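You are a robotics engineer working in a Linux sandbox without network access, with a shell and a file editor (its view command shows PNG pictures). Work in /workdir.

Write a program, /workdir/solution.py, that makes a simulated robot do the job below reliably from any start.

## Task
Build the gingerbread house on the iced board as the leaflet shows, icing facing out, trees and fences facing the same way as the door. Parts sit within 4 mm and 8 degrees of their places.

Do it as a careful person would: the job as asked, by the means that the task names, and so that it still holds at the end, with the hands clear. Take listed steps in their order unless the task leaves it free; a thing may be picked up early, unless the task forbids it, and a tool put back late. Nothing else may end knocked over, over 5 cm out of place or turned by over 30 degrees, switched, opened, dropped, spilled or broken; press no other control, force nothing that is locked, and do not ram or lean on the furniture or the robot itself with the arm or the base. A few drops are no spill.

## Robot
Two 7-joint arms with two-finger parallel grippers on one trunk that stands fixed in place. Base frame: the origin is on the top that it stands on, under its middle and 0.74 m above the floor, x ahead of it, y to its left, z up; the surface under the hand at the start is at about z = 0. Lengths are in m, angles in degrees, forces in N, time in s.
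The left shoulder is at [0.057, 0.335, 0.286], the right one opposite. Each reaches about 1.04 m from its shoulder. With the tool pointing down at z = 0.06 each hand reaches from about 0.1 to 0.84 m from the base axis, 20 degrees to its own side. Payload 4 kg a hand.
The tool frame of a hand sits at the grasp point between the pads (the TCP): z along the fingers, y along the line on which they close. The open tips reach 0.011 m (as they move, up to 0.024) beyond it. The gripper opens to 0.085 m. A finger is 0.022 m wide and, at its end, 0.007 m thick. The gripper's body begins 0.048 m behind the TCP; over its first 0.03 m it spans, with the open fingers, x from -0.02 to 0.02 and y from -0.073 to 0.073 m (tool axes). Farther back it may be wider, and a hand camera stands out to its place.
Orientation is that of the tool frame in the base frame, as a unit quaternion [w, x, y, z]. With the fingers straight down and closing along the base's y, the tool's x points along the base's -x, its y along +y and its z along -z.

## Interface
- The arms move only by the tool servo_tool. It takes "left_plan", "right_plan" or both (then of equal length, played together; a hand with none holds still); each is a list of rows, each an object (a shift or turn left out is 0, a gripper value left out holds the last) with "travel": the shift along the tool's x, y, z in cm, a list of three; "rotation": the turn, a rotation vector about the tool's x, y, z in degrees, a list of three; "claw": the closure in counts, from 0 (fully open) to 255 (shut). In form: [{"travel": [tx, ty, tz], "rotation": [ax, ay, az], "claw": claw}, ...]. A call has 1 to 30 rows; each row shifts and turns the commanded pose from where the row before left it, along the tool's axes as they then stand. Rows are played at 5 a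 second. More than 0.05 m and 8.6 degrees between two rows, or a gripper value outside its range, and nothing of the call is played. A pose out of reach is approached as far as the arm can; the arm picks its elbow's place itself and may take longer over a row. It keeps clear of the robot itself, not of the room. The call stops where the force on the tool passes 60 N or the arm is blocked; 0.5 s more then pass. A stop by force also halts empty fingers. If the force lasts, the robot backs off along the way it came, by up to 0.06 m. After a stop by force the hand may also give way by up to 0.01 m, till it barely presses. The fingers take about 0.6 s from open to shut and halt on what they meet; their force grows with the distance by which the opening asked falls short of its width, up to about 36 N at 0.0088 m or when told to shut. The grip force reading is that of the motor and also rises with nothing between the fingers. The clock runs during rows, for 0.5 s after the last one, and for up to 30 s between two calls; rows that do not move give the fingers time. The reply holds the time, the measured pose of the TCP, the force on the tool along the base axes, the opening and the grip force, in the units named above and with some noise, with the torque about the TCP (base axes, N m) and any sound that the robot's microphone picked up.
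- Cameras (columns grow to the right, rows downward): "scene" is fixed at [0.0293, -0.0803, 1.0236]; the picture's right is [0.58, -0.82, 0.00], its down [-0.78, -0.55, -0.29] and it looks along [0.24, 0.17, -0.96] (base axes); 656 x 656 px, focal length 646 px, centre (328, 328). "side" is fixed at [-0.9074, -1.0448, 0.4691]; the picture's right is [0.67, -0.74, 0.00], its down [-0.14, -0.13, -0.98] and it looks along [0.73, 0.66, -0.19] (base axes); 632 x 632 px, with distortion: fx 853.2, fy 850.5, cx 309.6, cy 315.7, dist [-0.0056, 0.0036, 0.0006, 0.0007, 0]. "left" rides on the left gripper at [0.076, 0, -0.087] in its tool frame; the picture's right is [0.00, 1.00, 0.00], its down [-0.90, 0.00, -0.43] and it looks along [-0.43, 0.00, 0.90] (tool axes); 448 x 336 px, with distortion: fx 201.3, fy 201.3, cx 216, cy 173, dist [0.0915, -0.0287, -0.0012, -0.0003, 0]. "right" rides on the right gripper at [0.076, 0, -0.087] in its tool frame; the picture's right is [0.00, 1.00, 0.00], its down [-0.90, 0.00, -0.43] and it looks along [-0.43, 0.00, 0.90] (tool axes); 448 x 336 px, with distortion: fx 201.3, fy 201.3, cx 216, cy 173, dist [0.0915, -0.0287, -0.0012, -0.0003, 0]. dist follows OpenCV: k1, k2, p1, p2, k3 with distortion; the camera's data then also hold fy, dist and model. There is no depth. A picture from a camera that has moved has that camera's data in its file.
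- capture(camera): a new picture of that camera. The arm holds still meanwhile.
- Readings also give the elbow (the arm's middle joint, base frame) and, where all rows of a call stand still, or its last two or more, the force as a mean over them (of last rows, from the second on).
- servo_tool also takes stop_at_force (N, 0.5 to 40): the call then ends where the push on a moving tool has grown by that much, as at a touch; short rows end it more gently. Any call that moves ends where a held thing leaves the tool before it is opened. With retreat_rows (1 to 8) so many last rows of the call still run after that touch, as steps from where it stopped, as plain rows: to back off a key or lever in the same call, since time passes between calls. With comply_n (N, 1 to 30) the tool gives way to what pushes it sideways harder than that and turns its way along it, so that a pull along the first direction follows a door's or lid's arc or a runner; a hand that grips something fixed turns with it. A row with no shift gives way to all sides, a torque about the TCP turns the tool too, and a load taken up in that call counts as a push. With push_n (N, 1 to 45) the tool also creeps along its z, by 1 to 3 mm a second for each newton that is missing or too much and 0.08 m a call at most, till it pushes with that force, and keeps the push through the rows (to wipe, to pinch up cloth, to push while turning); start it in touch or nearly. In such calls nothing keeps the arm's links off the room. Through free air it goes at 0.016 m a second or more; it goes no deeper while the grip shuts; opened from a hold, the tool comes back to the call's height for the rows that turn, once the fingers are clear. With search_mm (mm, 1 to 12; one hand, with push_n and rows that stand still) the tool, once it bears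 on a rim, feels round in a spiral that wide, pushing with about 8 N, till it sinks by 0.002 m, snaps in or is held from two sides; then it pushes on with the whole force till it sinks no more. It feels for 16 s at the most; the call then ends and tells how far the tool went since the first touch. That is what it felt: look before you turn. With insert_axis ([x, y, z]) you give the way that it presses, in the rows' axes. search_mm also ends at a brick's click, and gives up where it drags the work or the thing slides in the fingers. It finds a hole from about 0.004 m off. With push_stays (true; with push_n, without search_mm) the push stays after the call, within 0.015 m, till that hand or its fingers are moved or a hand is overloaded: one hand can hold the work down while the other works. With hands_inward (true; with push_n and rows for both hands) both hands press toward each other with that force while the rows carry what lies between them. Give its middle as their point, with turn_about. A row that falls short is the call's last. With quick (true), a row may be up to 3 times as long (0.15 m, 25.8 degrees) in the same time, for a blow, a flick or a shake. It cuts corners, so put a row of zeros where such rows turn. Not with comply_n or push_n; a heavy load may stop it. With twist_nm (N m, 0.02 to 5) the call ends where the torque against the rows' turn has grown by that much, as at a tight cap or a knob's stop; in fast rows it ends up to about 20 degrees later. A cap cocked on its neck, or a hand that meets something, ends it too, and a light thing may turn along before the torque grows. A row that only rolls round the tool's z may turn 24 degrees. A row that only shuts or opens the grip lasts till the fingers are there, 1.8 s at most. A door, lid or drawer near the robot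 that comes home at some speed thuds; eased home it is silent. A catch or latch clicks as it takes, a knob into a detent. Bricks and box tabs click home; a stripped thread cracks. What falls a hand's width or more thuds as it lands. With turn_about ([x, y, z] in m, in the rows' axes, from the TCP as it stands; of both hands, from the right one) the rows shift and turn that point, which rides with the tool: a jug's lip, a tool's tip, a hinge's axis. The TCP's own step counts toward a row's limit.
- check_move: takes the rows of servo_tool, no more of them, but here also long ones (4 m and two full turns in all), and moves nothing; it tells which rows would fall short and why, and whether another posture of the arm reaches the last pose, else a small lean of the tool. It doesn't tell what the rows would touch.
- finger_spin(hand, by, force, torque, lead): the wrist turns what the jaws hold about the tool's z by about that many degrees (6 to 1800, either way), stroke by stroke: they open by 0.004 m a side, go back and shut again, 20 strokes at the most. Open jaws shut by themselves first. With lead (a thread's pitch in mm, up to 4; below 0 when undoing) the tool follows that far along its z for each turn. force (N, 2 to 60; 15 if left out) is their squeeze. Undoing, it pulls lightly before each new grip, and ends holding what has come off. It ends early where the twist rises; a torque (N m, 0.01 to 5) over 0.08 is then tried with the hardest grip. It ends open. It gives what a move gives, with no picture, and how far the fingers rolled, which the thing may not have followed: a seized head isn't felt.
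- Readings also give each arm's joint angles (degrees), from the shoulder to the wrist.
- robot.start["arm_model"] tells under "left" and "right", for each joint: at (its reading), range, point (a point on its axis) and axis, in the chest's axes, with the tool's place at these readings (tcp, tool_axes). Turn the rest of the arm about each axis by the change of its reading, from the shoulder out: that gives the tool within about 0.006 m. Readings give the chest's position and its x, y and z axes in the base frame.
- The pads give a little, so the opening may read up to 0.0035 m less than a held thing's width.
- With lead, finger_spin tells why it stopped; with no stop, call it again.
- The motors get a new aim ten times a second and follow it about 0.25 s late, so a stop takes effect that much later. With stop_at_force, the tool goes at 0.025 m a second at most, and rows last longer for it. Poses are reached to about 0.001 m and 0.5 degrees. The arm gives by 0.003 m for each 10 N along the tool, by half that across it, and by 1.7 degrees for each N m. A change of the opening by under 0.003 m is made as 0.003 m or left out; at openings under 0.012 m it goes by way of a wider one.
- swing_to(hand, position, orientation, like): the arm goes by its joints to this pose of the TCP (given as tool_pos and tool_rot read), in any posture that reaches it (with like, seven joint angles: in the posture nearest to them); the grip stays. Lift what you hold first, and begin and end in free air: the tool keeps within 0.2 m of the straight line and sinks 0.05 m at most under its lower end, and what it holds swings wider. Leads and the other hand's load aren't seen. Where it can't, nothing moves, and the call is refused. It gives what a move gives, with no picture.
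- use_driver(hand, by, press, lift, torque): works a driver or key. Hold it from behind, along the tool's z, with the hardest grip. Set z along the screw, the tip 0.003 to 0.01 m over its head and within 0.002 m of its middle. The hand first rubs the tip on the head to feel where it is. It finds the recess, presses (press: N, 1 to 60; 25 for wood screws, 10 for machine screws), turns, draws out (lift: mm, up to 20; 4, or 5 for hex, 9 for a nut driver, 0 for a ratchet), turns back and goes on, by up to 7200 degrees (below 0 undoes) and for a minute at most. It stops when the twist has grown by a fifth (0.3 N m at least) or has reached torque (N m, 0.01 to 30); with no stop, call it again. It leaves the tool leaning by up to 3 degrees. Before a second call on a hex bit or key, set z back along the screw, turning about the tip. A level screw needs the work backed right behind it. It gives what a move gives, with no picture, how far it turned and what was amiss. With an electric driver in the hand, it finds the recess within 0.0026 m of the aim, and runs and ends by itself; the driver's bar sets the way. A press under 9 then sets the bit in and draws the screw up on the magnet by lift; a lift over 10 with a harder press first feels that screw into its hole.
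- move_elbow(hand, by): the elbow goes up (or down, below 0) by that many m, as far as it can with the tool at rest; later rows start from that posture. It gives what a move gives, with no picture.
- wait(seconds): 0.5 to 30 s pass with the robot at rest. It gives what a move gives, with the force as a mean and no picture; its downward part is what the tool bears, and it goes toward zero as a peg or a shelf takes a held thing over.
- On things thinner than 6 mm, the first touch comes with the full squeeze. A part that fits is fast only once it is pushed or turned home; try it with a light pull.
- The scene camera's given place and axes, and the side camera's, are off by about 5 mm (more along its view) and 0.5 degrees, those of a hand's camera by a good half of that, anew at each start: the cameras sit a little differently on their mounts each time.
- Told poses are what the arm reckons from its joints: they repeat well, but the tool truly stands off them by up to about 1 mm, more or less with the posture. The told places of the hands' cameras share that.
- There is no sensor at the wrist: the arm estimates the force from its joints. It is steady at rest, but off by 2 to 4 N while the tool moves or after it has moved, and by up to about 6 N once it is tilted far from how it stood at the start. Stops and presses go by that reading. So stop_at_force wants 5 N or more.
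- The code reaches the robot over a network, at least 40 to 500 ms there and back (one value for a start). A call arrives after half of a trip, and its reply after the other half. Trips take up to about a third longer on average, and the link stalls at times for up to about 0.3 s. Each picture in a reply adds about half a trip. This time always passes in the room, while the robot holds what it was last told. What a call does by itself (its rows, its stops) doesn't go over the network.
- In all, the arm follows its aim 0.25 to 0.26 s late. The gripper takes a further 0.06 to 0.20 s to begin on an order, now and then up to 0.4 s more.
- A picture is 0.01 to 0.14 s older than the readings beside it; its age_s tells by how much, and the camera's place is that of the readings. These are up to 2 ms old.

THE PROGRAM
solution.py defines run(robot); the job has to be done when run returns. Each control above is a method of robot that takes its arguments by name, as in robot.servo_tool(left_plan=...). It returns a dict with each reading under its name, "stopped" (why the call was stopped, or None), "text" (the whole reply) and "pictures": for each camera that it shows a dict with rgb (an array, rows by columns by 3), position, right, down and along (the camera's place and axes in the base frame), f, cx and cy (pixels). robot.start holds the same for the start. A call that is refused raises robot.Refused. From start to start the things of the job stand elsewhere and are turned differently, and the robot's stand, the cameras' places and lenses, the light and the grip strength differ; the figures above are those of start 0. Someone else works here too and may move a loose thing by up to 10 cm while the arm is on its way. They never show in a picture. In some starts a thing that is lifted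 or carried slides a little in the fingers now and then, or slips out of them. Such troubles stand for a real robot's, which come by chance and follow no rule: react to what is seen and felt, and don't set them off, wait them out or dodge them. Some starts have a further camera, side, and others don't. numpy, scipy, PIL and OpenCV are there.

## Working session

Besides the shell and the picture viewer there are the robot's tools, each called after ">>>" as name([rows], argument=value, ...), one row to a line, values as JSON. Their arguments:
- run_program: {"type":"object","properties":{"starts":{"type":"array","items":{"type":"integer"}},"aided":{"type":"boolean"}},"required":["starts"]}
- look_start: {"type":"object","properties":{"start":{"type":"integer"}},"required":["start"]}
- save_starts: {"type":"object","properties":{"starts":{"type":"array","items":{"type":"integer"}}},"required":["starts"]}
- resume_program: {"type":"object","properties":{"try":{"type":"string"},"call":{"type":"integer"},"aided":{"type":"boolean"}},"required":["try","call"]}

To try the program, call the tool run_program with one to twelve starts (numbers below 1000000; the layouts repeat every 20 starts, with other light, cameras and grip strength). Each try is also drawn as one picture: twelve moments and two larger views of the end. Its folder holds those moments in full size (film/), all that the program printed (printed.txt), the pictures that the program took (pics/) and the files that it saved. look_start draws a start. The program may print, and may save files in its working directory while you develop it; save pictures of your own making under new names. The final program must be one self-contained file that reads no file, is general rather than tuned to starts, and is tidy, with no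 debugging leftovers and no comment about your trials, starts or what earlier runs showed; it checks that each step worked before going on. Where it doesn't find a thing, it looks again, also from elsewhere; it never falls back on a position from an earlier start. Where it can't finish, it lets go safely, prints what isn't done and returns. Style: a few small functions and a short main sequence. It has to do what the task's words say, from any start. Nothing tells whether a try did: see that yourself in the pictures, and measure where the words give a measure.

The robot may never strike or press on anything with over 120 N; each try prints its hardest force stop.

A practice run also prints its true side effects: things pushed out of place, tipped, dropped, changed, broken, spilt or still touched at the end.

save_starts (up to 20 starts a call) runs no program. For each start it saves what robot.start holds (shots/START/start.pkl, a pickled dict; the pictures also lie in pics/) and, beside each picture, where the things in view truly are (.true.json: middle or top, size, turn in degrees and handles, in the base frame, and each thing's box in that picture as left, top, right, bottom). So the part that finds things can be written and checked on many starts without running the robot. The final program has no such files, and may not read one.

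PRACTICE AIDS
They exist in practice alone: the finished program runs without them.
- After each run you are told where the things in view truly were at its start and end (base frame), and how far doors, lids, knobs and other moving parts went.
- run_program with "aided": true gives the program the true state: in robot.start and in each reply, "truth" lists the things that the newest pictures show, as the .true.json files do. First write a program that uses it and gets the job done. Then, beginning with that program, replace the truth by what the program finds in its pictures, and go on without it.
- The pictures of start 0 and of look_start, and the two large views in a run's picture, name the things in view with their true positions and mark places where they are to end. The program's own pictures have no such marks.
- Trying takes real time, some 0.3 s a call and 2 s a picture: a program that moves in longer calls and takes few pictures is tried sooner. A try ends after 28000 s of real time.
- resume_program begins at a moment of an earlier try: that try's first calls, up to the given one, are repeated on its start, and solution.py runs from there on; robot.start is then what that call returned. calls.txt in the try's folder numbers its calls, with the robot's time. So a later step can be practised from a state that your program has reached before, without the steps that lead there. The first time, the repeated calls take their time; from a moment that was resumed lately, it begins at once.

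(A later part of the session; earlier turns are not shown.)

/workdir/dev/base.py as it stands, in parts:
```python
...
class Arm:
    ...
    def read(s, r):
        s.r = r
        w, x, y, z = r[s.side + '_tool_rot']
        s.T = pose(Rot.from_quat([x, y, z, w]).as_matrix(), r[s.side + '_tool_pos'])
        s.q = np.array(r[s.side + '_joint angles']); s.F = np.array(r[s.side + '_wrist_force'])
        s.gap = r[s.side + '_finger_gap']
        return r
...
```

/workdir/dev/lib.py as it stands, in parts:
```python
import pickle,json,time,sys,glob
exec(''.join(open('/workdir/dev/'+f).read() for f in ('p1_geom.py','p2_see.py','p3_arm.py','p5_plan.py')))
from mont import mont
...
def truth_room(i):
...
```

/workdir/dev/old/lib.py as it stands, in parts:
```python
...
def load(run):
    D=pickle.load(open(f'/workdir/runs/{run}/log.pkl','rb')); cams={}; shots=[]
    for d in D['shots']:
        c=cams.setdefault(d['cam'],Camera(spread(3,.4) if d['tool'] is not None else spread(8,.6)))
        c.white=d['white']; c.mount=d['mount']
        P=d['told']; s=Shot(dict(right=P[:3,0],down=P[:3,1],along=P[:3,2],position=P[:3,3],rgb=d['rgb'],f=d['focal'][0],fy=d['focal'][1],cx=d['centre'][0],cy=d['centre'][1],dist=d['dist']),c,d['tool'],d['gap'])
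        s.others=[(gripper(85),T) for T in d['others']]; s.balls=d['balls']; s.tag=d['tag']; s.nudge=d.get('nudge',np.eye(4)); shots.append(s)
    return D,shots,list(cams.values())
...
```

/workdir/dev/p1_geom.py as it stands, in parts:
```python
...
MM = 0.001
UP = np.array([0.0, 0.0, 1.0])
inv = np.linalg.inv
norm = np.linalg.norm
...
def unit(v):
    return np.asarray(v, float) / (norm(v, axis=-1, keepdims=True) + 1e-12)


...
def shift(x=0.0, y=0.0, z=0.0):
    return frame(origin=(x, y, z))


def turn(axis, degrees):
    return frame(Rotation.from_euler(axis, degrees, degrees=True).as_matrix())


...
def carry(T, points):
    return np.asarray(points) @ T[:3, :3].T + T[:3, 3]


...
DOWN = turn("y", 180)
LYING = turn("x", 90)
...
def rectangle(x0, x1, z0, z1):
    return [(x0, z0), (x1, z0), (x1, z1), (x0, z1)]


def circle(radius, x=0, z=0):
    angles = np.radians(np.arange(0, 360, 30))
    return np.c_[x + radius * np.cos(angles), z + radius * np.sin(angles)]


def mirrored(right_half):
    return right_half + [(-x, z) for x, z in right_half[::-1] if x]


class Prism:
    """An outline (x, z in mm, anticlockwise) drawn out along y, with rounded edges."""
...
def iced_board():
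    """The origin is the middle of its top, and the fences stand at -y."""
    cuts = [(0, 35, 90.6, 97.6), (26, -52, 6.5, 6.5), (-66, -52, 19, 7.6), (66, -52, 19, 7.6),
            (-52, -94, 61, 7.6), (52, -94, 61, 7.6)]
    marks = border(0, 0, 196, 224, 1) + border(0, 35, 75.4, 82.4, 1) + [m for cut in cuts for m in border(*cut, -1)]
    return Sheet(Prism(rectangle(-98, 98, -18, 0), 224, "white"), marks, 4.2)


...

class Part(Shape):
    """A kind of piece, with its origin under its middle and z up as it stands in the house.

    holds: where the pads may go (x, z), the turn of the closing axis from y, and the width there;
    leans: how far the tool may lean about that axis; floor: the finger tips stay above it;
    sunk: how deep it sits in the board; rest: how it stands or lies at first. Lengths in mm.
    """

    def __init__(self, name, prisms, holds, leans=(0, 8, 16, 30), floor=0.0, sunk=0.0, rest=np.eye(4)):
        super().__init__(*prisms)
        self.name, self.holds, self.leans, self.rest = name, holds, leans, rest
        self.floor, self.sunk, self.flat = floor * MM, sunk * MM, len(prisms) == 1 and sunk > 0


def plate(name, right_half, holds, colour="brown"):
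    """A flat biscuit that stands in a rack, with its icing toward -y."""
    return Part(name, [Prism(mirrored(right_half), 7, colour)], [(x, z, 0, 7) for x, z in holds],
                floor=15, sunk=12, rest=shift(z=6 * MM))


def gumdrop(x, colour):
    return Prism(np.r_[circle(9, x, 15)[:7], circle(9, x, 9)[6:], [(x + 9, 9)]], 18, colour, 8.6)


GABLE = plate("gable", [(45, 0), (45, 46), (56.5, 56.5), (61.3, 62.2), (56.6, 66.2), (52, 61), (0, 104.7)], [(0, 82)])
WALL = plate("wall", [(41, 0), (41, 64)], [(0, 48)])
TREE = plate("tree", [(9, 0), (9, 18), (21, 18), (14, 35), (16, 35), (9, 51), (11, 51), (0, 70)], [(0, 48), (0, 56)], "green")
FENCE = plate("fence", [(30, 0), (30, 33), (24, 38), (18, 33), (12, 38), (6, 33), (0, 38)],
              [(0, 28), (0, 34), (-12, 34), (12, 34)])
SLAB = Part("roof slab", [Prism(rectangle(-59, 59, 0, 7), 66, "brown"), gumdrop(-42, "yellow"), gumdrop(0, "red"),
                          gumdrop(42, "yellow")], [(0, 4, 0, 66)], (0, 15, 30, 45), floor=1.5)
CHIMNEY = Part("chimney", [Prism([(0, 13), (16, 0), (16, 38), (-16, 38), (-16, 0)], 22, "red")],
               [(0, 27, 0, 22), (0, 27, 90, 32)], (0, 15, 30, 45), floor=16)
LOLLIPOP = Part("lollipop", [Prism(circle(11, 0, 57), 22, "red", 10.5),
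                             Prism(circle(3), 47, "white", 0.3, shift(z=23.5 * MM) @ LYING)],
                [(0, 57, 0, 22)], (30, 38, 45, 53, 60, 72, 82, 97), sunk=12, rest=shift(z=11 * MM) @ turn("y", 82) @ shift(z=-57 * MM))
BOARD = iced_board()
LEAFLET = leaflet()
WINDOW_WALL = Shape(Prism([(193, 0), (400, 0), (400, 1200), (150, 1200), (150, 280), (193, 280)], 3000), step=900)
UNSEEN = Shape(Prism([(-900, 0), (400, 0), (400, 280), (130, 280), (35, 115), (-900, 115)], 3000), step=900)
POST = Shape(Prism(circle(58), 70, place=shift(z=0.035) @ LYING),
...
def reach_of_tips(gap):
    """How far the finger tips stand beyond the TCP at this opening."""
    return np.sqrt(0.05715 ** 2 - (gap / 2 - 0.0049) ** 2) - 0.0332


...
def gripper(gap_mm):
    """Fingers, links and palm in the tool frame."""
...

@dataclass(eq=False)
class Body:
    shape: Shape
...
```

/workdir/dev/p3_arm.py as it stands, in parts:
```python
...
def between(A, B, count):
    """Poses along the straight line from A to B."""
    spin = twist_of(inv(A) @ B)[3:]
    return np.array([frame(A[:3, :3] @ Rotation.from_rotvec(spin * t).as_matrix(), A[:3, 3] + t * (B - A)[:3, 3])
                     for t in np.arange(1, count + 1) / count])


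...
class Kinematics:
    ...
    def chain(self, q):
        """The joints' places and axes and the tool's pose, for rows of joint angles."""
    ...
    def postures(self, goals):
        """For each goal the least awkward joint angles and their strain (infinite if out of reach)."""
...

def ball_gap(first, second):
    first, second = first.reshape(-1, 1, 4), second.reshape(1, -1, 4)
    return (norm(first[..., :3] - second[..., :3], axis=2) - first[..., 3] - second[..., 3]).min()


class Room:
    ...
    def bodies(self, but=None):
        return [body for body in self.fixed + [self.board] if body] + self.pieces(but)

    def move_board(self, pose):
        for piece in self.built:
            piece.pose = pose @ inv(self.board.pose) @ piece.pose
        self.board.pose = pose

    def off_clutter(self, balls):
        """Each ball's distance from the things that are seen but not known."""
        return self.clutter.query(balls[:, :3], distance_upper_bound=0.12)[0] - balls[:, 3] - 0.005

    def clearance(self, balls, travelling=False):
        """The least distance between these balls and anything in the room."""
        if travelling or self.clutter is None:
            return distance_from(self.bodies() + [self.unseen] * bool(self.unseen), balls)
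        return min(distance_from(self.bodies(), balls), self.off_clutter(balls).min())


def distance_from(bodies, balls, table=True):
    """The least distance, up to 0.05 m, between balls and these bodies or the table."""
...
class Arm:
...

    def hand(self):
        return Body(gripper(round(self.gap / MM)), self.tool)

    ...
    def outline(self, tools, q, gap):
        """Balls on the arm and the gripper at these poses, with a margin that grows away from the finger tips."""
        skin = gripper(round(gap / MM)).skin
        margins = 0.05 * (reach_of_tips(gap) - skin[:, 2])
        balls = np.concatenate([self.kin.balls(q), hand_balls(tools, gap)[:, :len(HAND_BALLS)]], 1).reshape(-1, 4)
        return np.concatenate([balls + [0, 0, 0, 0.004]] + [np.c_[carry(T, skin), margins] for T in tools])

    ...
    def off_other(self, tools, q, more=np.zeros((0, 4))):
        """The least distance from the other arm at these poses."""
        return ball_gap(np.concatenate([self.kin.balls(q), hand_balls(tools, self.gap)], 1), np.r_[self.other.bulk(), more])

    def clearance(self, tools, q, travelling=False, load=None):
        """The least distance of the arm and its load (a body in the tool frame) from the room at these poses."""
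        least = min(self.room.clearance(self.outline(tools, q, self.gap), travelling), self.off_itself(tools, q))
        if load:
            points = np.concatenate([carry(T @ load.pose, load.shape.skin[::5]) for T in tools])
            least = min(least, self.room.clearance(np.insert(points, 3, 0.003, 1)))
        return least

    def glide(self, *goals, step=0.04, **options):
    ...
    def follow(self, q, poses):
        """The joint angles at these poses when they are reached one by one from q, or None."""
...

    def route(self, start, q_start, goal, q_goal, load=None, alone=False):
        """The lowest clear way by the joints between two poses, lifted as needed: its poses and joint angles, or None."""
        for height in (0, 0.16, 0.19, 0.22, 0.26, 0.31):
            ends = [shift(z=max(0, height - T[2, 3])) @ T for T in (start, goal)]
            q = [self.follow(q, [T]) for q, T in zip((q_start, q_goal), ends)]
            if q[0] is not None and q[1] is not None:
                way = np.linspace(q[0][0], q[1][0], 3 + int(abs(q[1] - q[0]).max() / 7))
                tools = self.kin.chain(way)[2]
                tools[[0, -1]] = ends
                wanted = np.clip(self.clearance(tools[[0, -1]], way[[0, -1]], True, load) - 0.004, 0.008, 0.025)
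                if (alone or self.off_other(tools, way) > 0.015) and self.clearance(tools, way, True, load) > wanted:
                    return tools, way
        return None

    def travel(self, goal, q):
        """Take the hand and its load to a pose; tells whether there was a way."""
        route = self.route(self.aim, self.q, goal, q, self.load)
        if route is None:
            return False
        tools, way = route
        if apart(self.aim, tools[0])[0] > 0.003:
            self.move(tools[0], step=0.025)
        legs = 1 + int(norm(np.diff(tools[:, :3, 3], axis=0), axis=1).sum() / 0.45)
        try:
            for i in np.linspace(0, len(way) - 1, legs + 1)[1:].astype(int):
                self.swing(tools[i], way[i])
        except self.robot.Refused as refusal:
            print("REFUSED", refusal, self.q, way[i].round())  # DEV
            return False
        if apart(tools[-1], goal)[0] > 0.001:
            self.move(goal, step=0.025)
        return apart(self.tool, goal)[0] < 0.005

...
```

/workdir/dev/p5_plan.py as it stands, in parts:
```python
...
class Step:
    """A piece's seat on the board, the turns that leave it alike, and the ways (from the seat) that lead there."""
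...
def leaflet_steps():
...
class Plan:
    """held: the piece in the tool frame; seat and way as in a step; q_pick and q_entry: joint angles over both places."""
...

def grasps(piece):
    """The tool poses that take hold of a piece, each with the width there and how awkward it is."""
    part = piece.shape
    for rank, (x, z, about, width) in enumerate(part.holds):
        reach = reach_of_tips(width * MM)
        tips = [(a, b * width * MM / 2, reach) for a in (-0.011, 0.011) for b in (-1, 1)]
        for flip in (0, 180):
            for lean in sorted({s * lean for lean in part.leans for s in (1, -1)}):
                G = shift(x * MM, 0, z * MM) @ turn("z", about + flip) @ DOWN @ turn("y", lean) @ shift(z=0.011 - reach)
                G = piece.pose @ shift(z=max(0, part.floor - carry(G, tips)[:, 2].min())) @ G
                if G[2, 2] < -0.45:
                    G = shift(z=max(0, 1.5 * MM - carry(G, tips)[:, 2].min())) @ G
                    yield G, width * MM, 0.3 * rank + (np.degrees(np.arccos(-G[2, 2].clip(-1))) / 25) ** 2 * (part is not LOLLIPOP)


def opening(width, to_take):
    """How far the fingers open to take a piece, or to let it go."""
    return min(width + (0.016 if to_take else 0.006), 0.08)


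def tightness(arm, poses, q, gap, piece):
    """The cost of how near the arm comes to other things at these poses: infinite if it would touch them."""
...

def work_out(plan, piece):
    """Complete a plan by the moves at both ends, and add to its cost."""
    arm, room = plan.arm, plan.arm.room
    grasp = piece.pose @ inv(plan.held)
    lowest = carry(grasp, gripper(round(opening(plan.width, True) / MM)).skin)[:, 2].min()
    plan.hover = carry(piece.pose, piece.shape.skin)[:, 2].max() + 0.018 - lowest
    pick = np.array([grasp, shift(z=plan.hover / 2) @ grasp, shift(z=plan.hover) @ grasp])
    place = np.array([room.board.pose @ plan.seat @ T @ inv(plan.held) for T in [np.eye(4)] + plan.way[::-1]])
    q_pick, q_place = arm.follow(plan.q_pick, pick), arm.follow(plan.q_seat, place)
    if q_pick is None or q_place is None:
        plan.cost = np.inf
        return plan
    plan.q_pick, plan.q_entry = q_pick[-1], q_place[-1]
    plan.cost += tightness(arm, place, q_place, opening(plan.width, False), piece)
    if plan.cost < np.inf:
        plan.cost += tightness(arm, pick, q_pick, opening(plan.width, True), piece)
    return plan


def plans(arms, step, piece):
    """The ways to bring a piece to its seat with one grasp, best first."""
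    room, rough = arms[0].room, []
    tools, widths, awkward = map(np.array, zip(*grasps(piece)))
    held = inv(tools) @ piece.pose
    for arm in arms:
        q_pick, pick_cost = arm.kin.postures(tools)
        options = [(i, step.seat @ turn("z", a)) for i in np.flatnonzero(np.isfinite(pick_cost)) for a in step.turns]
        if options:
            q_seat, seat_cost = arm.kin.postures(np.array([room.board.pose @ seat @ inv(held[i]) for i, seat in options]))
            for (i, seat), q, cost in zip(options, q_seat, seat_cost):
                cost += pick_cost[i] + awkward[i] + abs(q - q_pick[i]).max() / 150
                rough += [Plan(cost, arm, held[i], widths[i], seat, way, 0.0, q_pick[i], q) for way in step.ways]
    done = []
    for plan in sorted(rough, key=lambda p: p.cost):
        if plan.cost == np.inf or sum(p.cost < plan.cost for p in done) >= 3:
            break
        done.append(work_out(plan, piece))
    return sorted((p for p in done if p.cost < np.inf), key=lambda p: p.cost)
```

```bash
cd /workdir/dev; python - <<'EOF'
s=open('p1_geom.py').read()
a=s.index('class Part(Shape)'); b=s.index('BOARD = iced_board()')
s=s[:a]+'''class Part(Shape):
    """A kind of piece, with its origin under its middle and z up as it stands in the house.

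    holds: upright tool poses at the places for the pads, each with the width there; leans: how far the tool may
    lean about its closing axis; floor: the finger tips stay above it; sunk: how deep it sits in the board;
    rest: how it stands or lies at first. Lengths are given in mm.
    """

    def __init__(self, name, prisms, holds, leans=(0, 15, 30, 45), floor=-1000, sunk=0, rest=np.eye(4)):
        super().__init__(*prisms)
        self.name, self.holds, self.leans, self.rest = name, holds, leans, rest
        self.floor, self.sunk, self.flat = floor * MM, sunk * MM, len(prisms) == 1 and sunk > 0


def hold(x, z, width, heading=0, rest=np.eye(4)):
    return inv(rest) @ shift(x * MM, 0, z * MM) @ turn("z", heading) @ DOWN, width * MM


def plate(name, right_half, holds, colour="brown"):
    """A flat biscuit that stands in a rack, with its icing toward -y."""
    return Part(name, [Prism(mirrored(right_half), 7, colour)], [hold(x, z, 7) for x, z in holds], (0, 8, 16, 30),
                floor=15, sunk=12, rest=shift(z=6 * MM))


def gumdrop(x, colour):
    return Prism(np.r_[circle(9, x, 15)[:7], circle(9, x, 9)[6:], [(x + 9, 9)]], 18, colour, 8.6)


def lollipop():
    rest = shift(z=11 * MM) @ turn("y", 82) @ shift(z=-57 * MM)
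    prisms = [Prism(circle(11, 0, 57), 22, "red", 10.5), Prism(circle(3), 47, "white", 0.3, shift(z=23.5 * MM) @ LYING)]
    return Part("lollipop", prisms, [hold(0, 11, 22, 0, rest), hold(-23, 7, 68, 90, rest)], (0, 10, 22, 29, 37, 44, 52),
                sunk=12, rest=rest)


GABLE = plate("gable", [(45, 0), (45, 46), (56.5, 56.5), (61.3, 62.2), (56.6, 66.2), (52, 61), (0, 104.7)], [(0, 82)])
WALL = plate("wall", [(41, 0), (41, 64)], [(0, 48)])
TREE = plate("tree", [(9, 0), (9, 18), (21, 18), (14, 35), (16, 35), (9, 51), (11, 51), (0, 70)], [(0, 48), (0, 56)], "green")
FENCE = plate("fence", [(30, 0), (30, 33), (24, 38), (18, 33), (12, 38), (6, 33), (0, 38)], [(0, 28), (0, 34), (-12, 34), (12, 34)])
SLAB = Part("roof slab", [Prism(rectangle(-59, 59, 0, 7), 66, "brown"), gumdrop(-42, "yellow"), gumdrop(0, "red"),
                          gumdrop(42, "yellow")], [hold(0, 4, 66)])
CHIMNEY = Part("chimney", [Prism([(0, 13), (16, 0), (16, 38), (-16, 38), (-16, 0)], 22, "red")],
               [hold(0, 27, 22), hold(0, 27, 32, 90)], floor=16)
LOLLIPOP = lollipop()
'''+s[b:]
s=s.replace('''gumdrop(42, "yellow")], [hold(0, 4, 66)])''','''gumdrop(42, "yellow")], [hold(0, 4, 66)], floor=1.5)''')
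open('p1_geom.py','w').write(s)

s=open('p3_arm.py').read()
a=s.index('    def route('); b=s.index('    def travel(')
s=s[:a]+'''    def lifted(self, pose, q, height, load):
        """A clear pose at this height over a pose, if need be drawn toward the middle, and its joint angles; or None."""
        inward = unit([0.3 - pose[0, 3], 0.4 * self.stand[0, 1] - pose[1, 3], 0])
        for aside in (0, 0.04, 0.08):
            line = between(pose, shift(*(max(0, height - pose[2, 3]) * UP + aside * inward)) @ pose, 4)
            way = self.follow(q, line)
            if way is not None and self.clearance(line[-1:], way[-1:], True, load) > 0.01:
                balls = np.r_[self.outline(line, way, self.gap), load_balls(line, load)]
                if distance_from(self.room.bodies(), balls) > (0.002 if aside else -0.004):
                    return line[-1], way[-1]
        return None

    def route(self, start, q_start, goal, q_goal, load=None, alone=False):
        """The lowest clear way by the joints between two poses, lifted as needed: its poses and joint angles, or None."""
        for height in (0, 0.17, 0.2, 0.23, 0.27, 0.32):
            first = self.lifted(start, q_start, height, load)
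            last = first and self.lifted(goal, q_goal, height, load)
            if last:
                way = np.linspace(first[1], last[1], 3 + int(abs(last[1] - first[1]).max() / 7))
                tools = self.kin.chain(way)[2]
                tools[[0, -1]] = first[0], last[0]
                wanted = np.clip(self.clearance(tools[[0, -1]], way[[0, -1]], True, load) - 0.005, 0.008, 0.02)
                if (alone or self.off_other(tools, way) > 0.015) and self.clearance(tools, way, True, load) > wanted:
                    return tools, way
        return None

'''+s[b:]
s=s.replace('''        if load:
            points = np.concatenate([carry(T @ load.pose, load.shape.skin[::5]) for T in tools])
            least = min(least, self.room.clearance(np.insert(points, 3, 0.003, 1)))
        return least
''','''        return min(least, self.room.clearance(load_balls(tools, load))) if load else least
''')
s=s.replace('''def ball_gap(''','''def load_balls(tools, load):
    """Small balls on a load (a body in the tool frame, or None), for each tool pose."""
    points = [carry(T @ load.pose, load.shape.skin[::5]) for T in tools] if load else [np.zeros((0, 3))]
    return np.insert(np.concatenate(points), 3, 0.002, 1)


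def ball_gap(''')
s=s.replace("its load (a body in the tool frame) from","its load from")
open('p3_arm.py','w').write(s)

s=open('p5_plan.py').read()
a=s.index('def grasps('); b=s.index('def opening(')
s=s[:a]+'''def tilt_of(T):
    """The angle between a pose's z and the vertical."""
    return np.degrees(np.arccos(abs(T[..., 2, 2]).clip(max=1)))


def grasps(piece):
    """The tool poses that take hold of a piece, each with the width there and how awkward it is."""
    part = piece.shape
    for rank, (upright, width) in enumerate(part.holds):
        reach = reach_of_tips(width)
        tips = [(a, b * width / 2, reach) for a in (-0.011, 0.011) for b in (-1, 1)]
        for flip in (0, 180):
            for lean in sorted({s * lean for lean in part.leans for s in (1, -1)}):
                G = upright @ turn("z", flip) @ turn("y", lean) @ shift(z=0.011 - reach)
                G = piece.pose @ shift(z=max(0, part.floor - carry(G, tips)[:, 2].min())) @ G
                G = shift(z=max(0, 1.5 * MM - carry(G, tips)[:, 2].min())) @ G
                if G[2, 2] < -0.45:
                    yield G, width, 0.3 * rank + (tilt_of(G) / 28) ** 2


'''+s[b:]
a=s.index('def work_out(')
s=s[:a]+'''def work_out(plan, piece):
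    """Complete a plan by the moves at both ends, and add to its cost."""
    arm, room = plan.arm, plan.arm.room
    grasp = piece.pose @ inv(plan.held)
    lowest = carry(grasp, gripper(round(opening(plan.width, True) / MM)).skin)[:, 2].min()
    plan.hover = max(carry(piece.pose, piece.shape.skin)[:, 2].max() + 0.018 - lowest, 0.035)
    pick = np.array([grasp, shift(z=plan.hover / 2) @ grasp, shift(z=plan.hover) @ grasp])
    place = np.array([room.board.pose @ plan.seat @ T @ inv(plan.held) for T in [np.eye(4)] + plan.way[::-1]])
    q_pick, q_place = arm.follow(plan.q_pick, pick), arm.follow(plan.q_seat, place)
    if q_pick is None or q_place is None:
        plan.cost = np.inf
        return plan
    plan.q_pick, plan.q_entry = q_pick[-1], q_place[-1]
    plan.cost += tightness(arm, place, q_place, opening(plan.width, False), piece)
    if plan.cost < np.inf:
        plan.cost += tightness(arm, pick, q_pick, opening(plan.width, True), piece)
    return plan


def can_carry(plan, piece):
    arm, room = plan.arm, plan.arm.room
    start = shift(z=plan.hover) @ piece.pose @ inv(plan.held)
    entry = room.board.pose @ plan.seat @ plan.way[0] @ inv(plan.held)
    with room.without(piece), arm.supposing(plan.width):
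        return arm.route(start, plan.q_pick, entry, plan.q_entry, Body(piece.shape, plan.held), alone=True) is not None


def plans(arms, step, piece):
    """The ways to bring a piece to its seat with one grasp, best first."""
    board, rough, done = arms[0].room.board.pose, [], []
    tools, widths, awkward = map(np.array, zip(*grasps(piece)))
    held = inv(tools) @ piece.pose
    for arm in arms:
        q_pick, pick_cost = arm.kin.postures(tools)
        options = [(i, step.seat @ turn("z", a)) for i in np.flatnonzero(np.isfinite(pick_cost)) for a in step.turns]
        options = [(i, seat) for i, seat in options if (seat @ inv(held[i]))[2, 2] < -0.25]
        if options:
            seated = np.array([board @ seat @ inv(held[i]) for i, seat in options])
            for (i, seat), tilt, q, cost in zip(options, tilt_of(seated), *arm.kin.postures(seated)):
                cost += pick_cost[i] + awkward[i] + (tilt / 45) ** 2 + abs(q - q_pick[i]).max() / 150
                rough += [Plan(cost, arm, held[i], widths[i], seat, way, 0.0, q_pick[i], q) for way in step.ways]
    rough = sorted((plan for plan in rough if plan.cost < 20), key=lambda plan: plan.cost)
    while rough or done:
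        best = min(done, key=lambda plan: plan.cost, default=None)
        if rough and (best is None or rough[0].cost < best.cost):
            done += [plan for plan in [work_out(rough.pop(0), piece)] if plan.cost < np.inf]
        else:
            done.remove(best)
            if can_carry(best, piece):
                yield best


def detour(arms, step, piece):
    """A step that lays a piece down in a free place, from where one grasp can bring it to its seat; or None."""
    room, part = arms[0].room, piece.shape
    spots = [np.array([[x, y, 0.02, 0.03]]) for x in np.arange(0.14, 0.5, 0.05) for y in np.arange(-0.35, 0.36, 0.05)]
    with room.without(piece):
        spots = [s[0, :3] for s in spots if min(distance_from(room.bodies(), s, False), room.off_clutter(s)[0]) > 0.035]
    spots.sort(key=lambda spot: norm(spot - piece.middle))
    for spot in spots[:24:2]:
        for heading in range(0, 360, 60):
            pose = shift(*spot[:2]) @ turn("z", heading) @ shift(*-carry(part.rest, part.middle) * [1, 1, 0]) @ part.rest
            aside = Step(f"{step.name} laid aside", part, inv(room.board.pose) @ pose, [[inv(part.rest) @ shift(z=0.035) @ part.rest]])
            if next(plans(arms, aside, piece), None):
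                with room.without(piece):
                    if next(plans(arms, step, Body(part, pose)), None):
                        return aside
    return None
'''
s=s.replace("@dataclass\nclass Plan","@dataclass(eq=False)\nclass Plan")
open('p5_plan.py','w').write(s)

s=open('p3_arm.py').read()
s=s.replace('''    def move_board(self''','''    @contextmanager
    def without(self, piece):
        loose, self.loose = self.loose, [p for p in self.loose if p is not piece]
        yield
        self.loose = loose

    def move_board(self''')
s=s.replace('''    def hand(self):''','''    @contextmanager
    def supposing(self, gap):
        actual, self.gap = self.gap, gap
        yield
        self.gap = actual

    def hand(self):''')
open('p3_arm.py','w').write(s)
s=open('p1_geom.py').read()
open('p1_geom.py','w').write("from contextlib import contextmanager\n"+s)
EOF
cat > t9.py <<'EOF'
exec(open('lib.py').read())
for i in map(int,sys.argv[1:]):
    room,arms=truth_room(i); out='%2d'%i; t0=time.time()
    for step in leaflet_steps():
        cands=[p for p in room.loose if p.shape is step.part and p.door==step.door]
        res=[(next(plans(arms,step,p),None),p) for p in cands]
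        best=min(res,key=lambda r:r[0].cost if r[0] else 99)
        o=' %s:'%step.part.name[:2]
        o+='/'.join('%s%.1f'%(r.arm.side[0],r.cost) if r else 'XX' for r,_ in res)
        piece=best[1]
        if not best[0]:
            t=time.time(); d=detour(arms,step,piece); o+='(%s %.0fs)'%(d and (room.board.pose@d.seat)[:2,3],time.time()-t)
        room.loose.remove(piece)
        piece.pose=room.board.pose@step.seat; room.built.append(piece); out+=o
    print(out,'%.0fs'%(time.time()-t0),flush=True)
EOF
export OMP_NUM_THREADS=1; (python t9.py 0 1 2 3 4 5 6 7 8 9 > a.txt 2>&1 &  python t9.py 10 11 12 13 14 15 16 17 18 19 > b.txt 2>&1; wait); cat a.txt b.txt
```

```text
 0 ga:l0.3 ga:l0.9 wa:l0.7/l0.7 wa:l1.2 ro:r4.4/r2.9 ro:r5.6 ch:r0.9 tr:r1.7/r1.9 tr:l2.6 lo:r4.9 fe:l2.5/l2.9 fe:l3.1 20s
 1 ga:l0.2 ga:l1.2 wa:r1.1/l0.6 wa:l1.7 ro:r1.9/r2.1 ro:r5.0 ch:r1.5 tr:l2.2/l3.3 tr:l6.4 lo:XX([0.26 0.05] 11s) fe:l4.1/l6.3 fe:l5.8 20s
 2 ga:l0.2 ga:l1.4 wa:r1.2/l0.9 wa:l2.0 ro:r1.9/r2.1 ro:r5.8 ch:l0.6 tr:l2.3/l3.4 tr:l5.9 lo:XX([ 0.32 -0.38] 15s) fe:l3.4/l5.9 fe:l5.1 29s
 3 ga:l0.2 ga:l0.9 wa:l0.5/l0.6 wa:r0.9 ro:r2.9/r2.4 ro:r4.8 ch:l0.5 tr:r1.8/r1.9 tr:r2.6 lo:r5.6 fe:l2.4/r3.1 fe:l3.4 19s
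 4 ga:l0.3 ga:l1.2 wa:l1.4/r0.4 wa:l1.8 ro:r3.3/r2.4 ro:r5.3 ch:l1.1 tr:r1.9/r2.2 tr:r2.5 lo:XX([ 0.46 -0.35] 5s) fe:l2.4/r3.4 fe:l3.9 26s
 5 ga:l0.2 ga:l0.9 wa:l0.7/r0.5 wa:l1.1 ro:r2.4/r2.3 ro:r4.3 ch:l0.4 tr:l2.0/l2.1 tr:l2.5 lo:r4.5 fe:l2.3/r3.1 fe:l3.5 17s
 6 ga:l0.2 ga:l0.9 wa:l0.5/l0.6 wa:r0.8 ro:r2.4/r2.4 ro:r4.4 ch:l0.5 tr:r1.8/r2.0 tr:r2.3 lo:r5.9 fe:l2.2/r3.1 fe:l3.2 17s
 7 ga:r0.3 ga:l1.1 wa:l1.4/r0.5 wa:l1.9 ro:l4.3/r3.5 ro:r6.2 ch:l0.6 tr:r1.7/r1.8 tr:l2.1 lo:r5.2 fe:l2.5/r3.1 fe:l3.1 23s
 8 ga:l0.2 ga:l1.0 wa:l0.6/l0.5 wa:l1.1 ro:r2.0/l2.7 ro:r4.7 ch:r2.1 tr:r1.9/r2.1 tr:r3.1 lo:l5.3 fe:r3.5/r3.5 fe:l3.3 20s
 9 ga:l0.2 ga:l1.0 wa:l0.5/r0.5 wa:l1.0 ro:r1.9/r2.1 ro:r4.1 ch:l0.5 tr:r1.7/r1.8 tr:r2.7 lo:r5.7 fe:r2.8/r2.8 fe:r3.8 19s
10 ga:l0.2 ga:l0.9 wa:l0.8/r0.6 wa:l1.2 ro:r4.2/r2.9 ro:r5.2 ch:r0.6 tr:r1.7/r1.9 tr:l2.2 lo:r6.6 fe:l2.2/l2.5 fe:l2.8 24s
11 ga:l0.3 ga:l0.9 wa:l0.6/r0.8 wa:r1.0 ro:l3.5/r2.9 ro:l5.6 ch:l2.2 tr:r2.0/r2.4 tr:l2.2 lo:r5.1 fe:l2.7/l3.3 fe:l3.2 20s
12 ga:l0.9 ga:l0.8 wa:l1.6/r1.5 wa:l1.7 ro:l4.4/l3.7 ro:r6.8 ch:l0.8 tr:r1.8/r2.2 tr:l1.8 lo:XX([ 0.11 -0.05] 8s) fe:r2.9/l3.5 fe:l3.4 29s
13 ga:l0.3 ga:l0.9 wa:l0.5/l0.4 wa:l1.2 ro:r2.6/r2.1 ro:r4.8 ch:l2.0 tr:r1.8/r1.9 tr:r2.8 lo:XX([ 0.16 -0.2 ] 7s) fe:r2.9/r2.9 fe:r3.9 27s
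14 ga:l0.3 ga:l1.0 wa:l1.2/r0.7 wa:l1.6 ro:l4.2/r2.6 ro:l6.3 ch:r0.5 tr:r1.9/r2.3 tr:l2.5 lo:XX([ 0.11 -0.15] 7s) fe:l2.8/l3.7 fe:l3.4 32s
15 ga:l0.2 ga:l1.1 wa:r0.9/r0.5 wa:r1.3 ro:r2.1/r2.0 ro:r4.4 ch:l1.2 tr:l2.1/r2.6 tr:r3.5 lo:l5.8 fe:l2.9/r4.1 fe:l4.8 20s
16 ga:l0.2 ga:l0.9 wa:l0.8/r0.5 wa:l1.2 ro:r3.1/r2.3 ro:r4.9 ch:l0.8 tr:r1.8/r1.8 tr:r2.2 lo:l5.3 fe:r2.3/r2.6 fe:r3.3 19s
17 ga:l1.0 ga:l0.4 wa:l1.4/r0.9 wa:l0.9 ro:r3.5/r2.9 ro:r4.2 ch:r0.9 tr:l2.6/l2.7 tr:r3.4 lo:XX([ 0.12 -0.08] 18s) fe:l2.8/l4.6 fe:l3.9 45s
18 ga:l0.2 ga:l1.0 wa:l0.6/r0.5 wa:l1.1 ro:r2.2/l2.3 ro:r4.9 ch:l0.9 tr:r1.8/r1.9 tr:r2.9 lo:r5.3 fe:r3.0/r2.9 fe:r4.0 18s
19 ga:l0.2 ga:l0.9 wa:l0.5/r0.5 wa:l1.2 ro:r2.9/r2.4 ro:r4.9 ch:l0.5 tr:r1.8/r1.9 tr:r2.3 lo:r5.9 fe:l2.2/r3.1 fe:l3.4 23s
```

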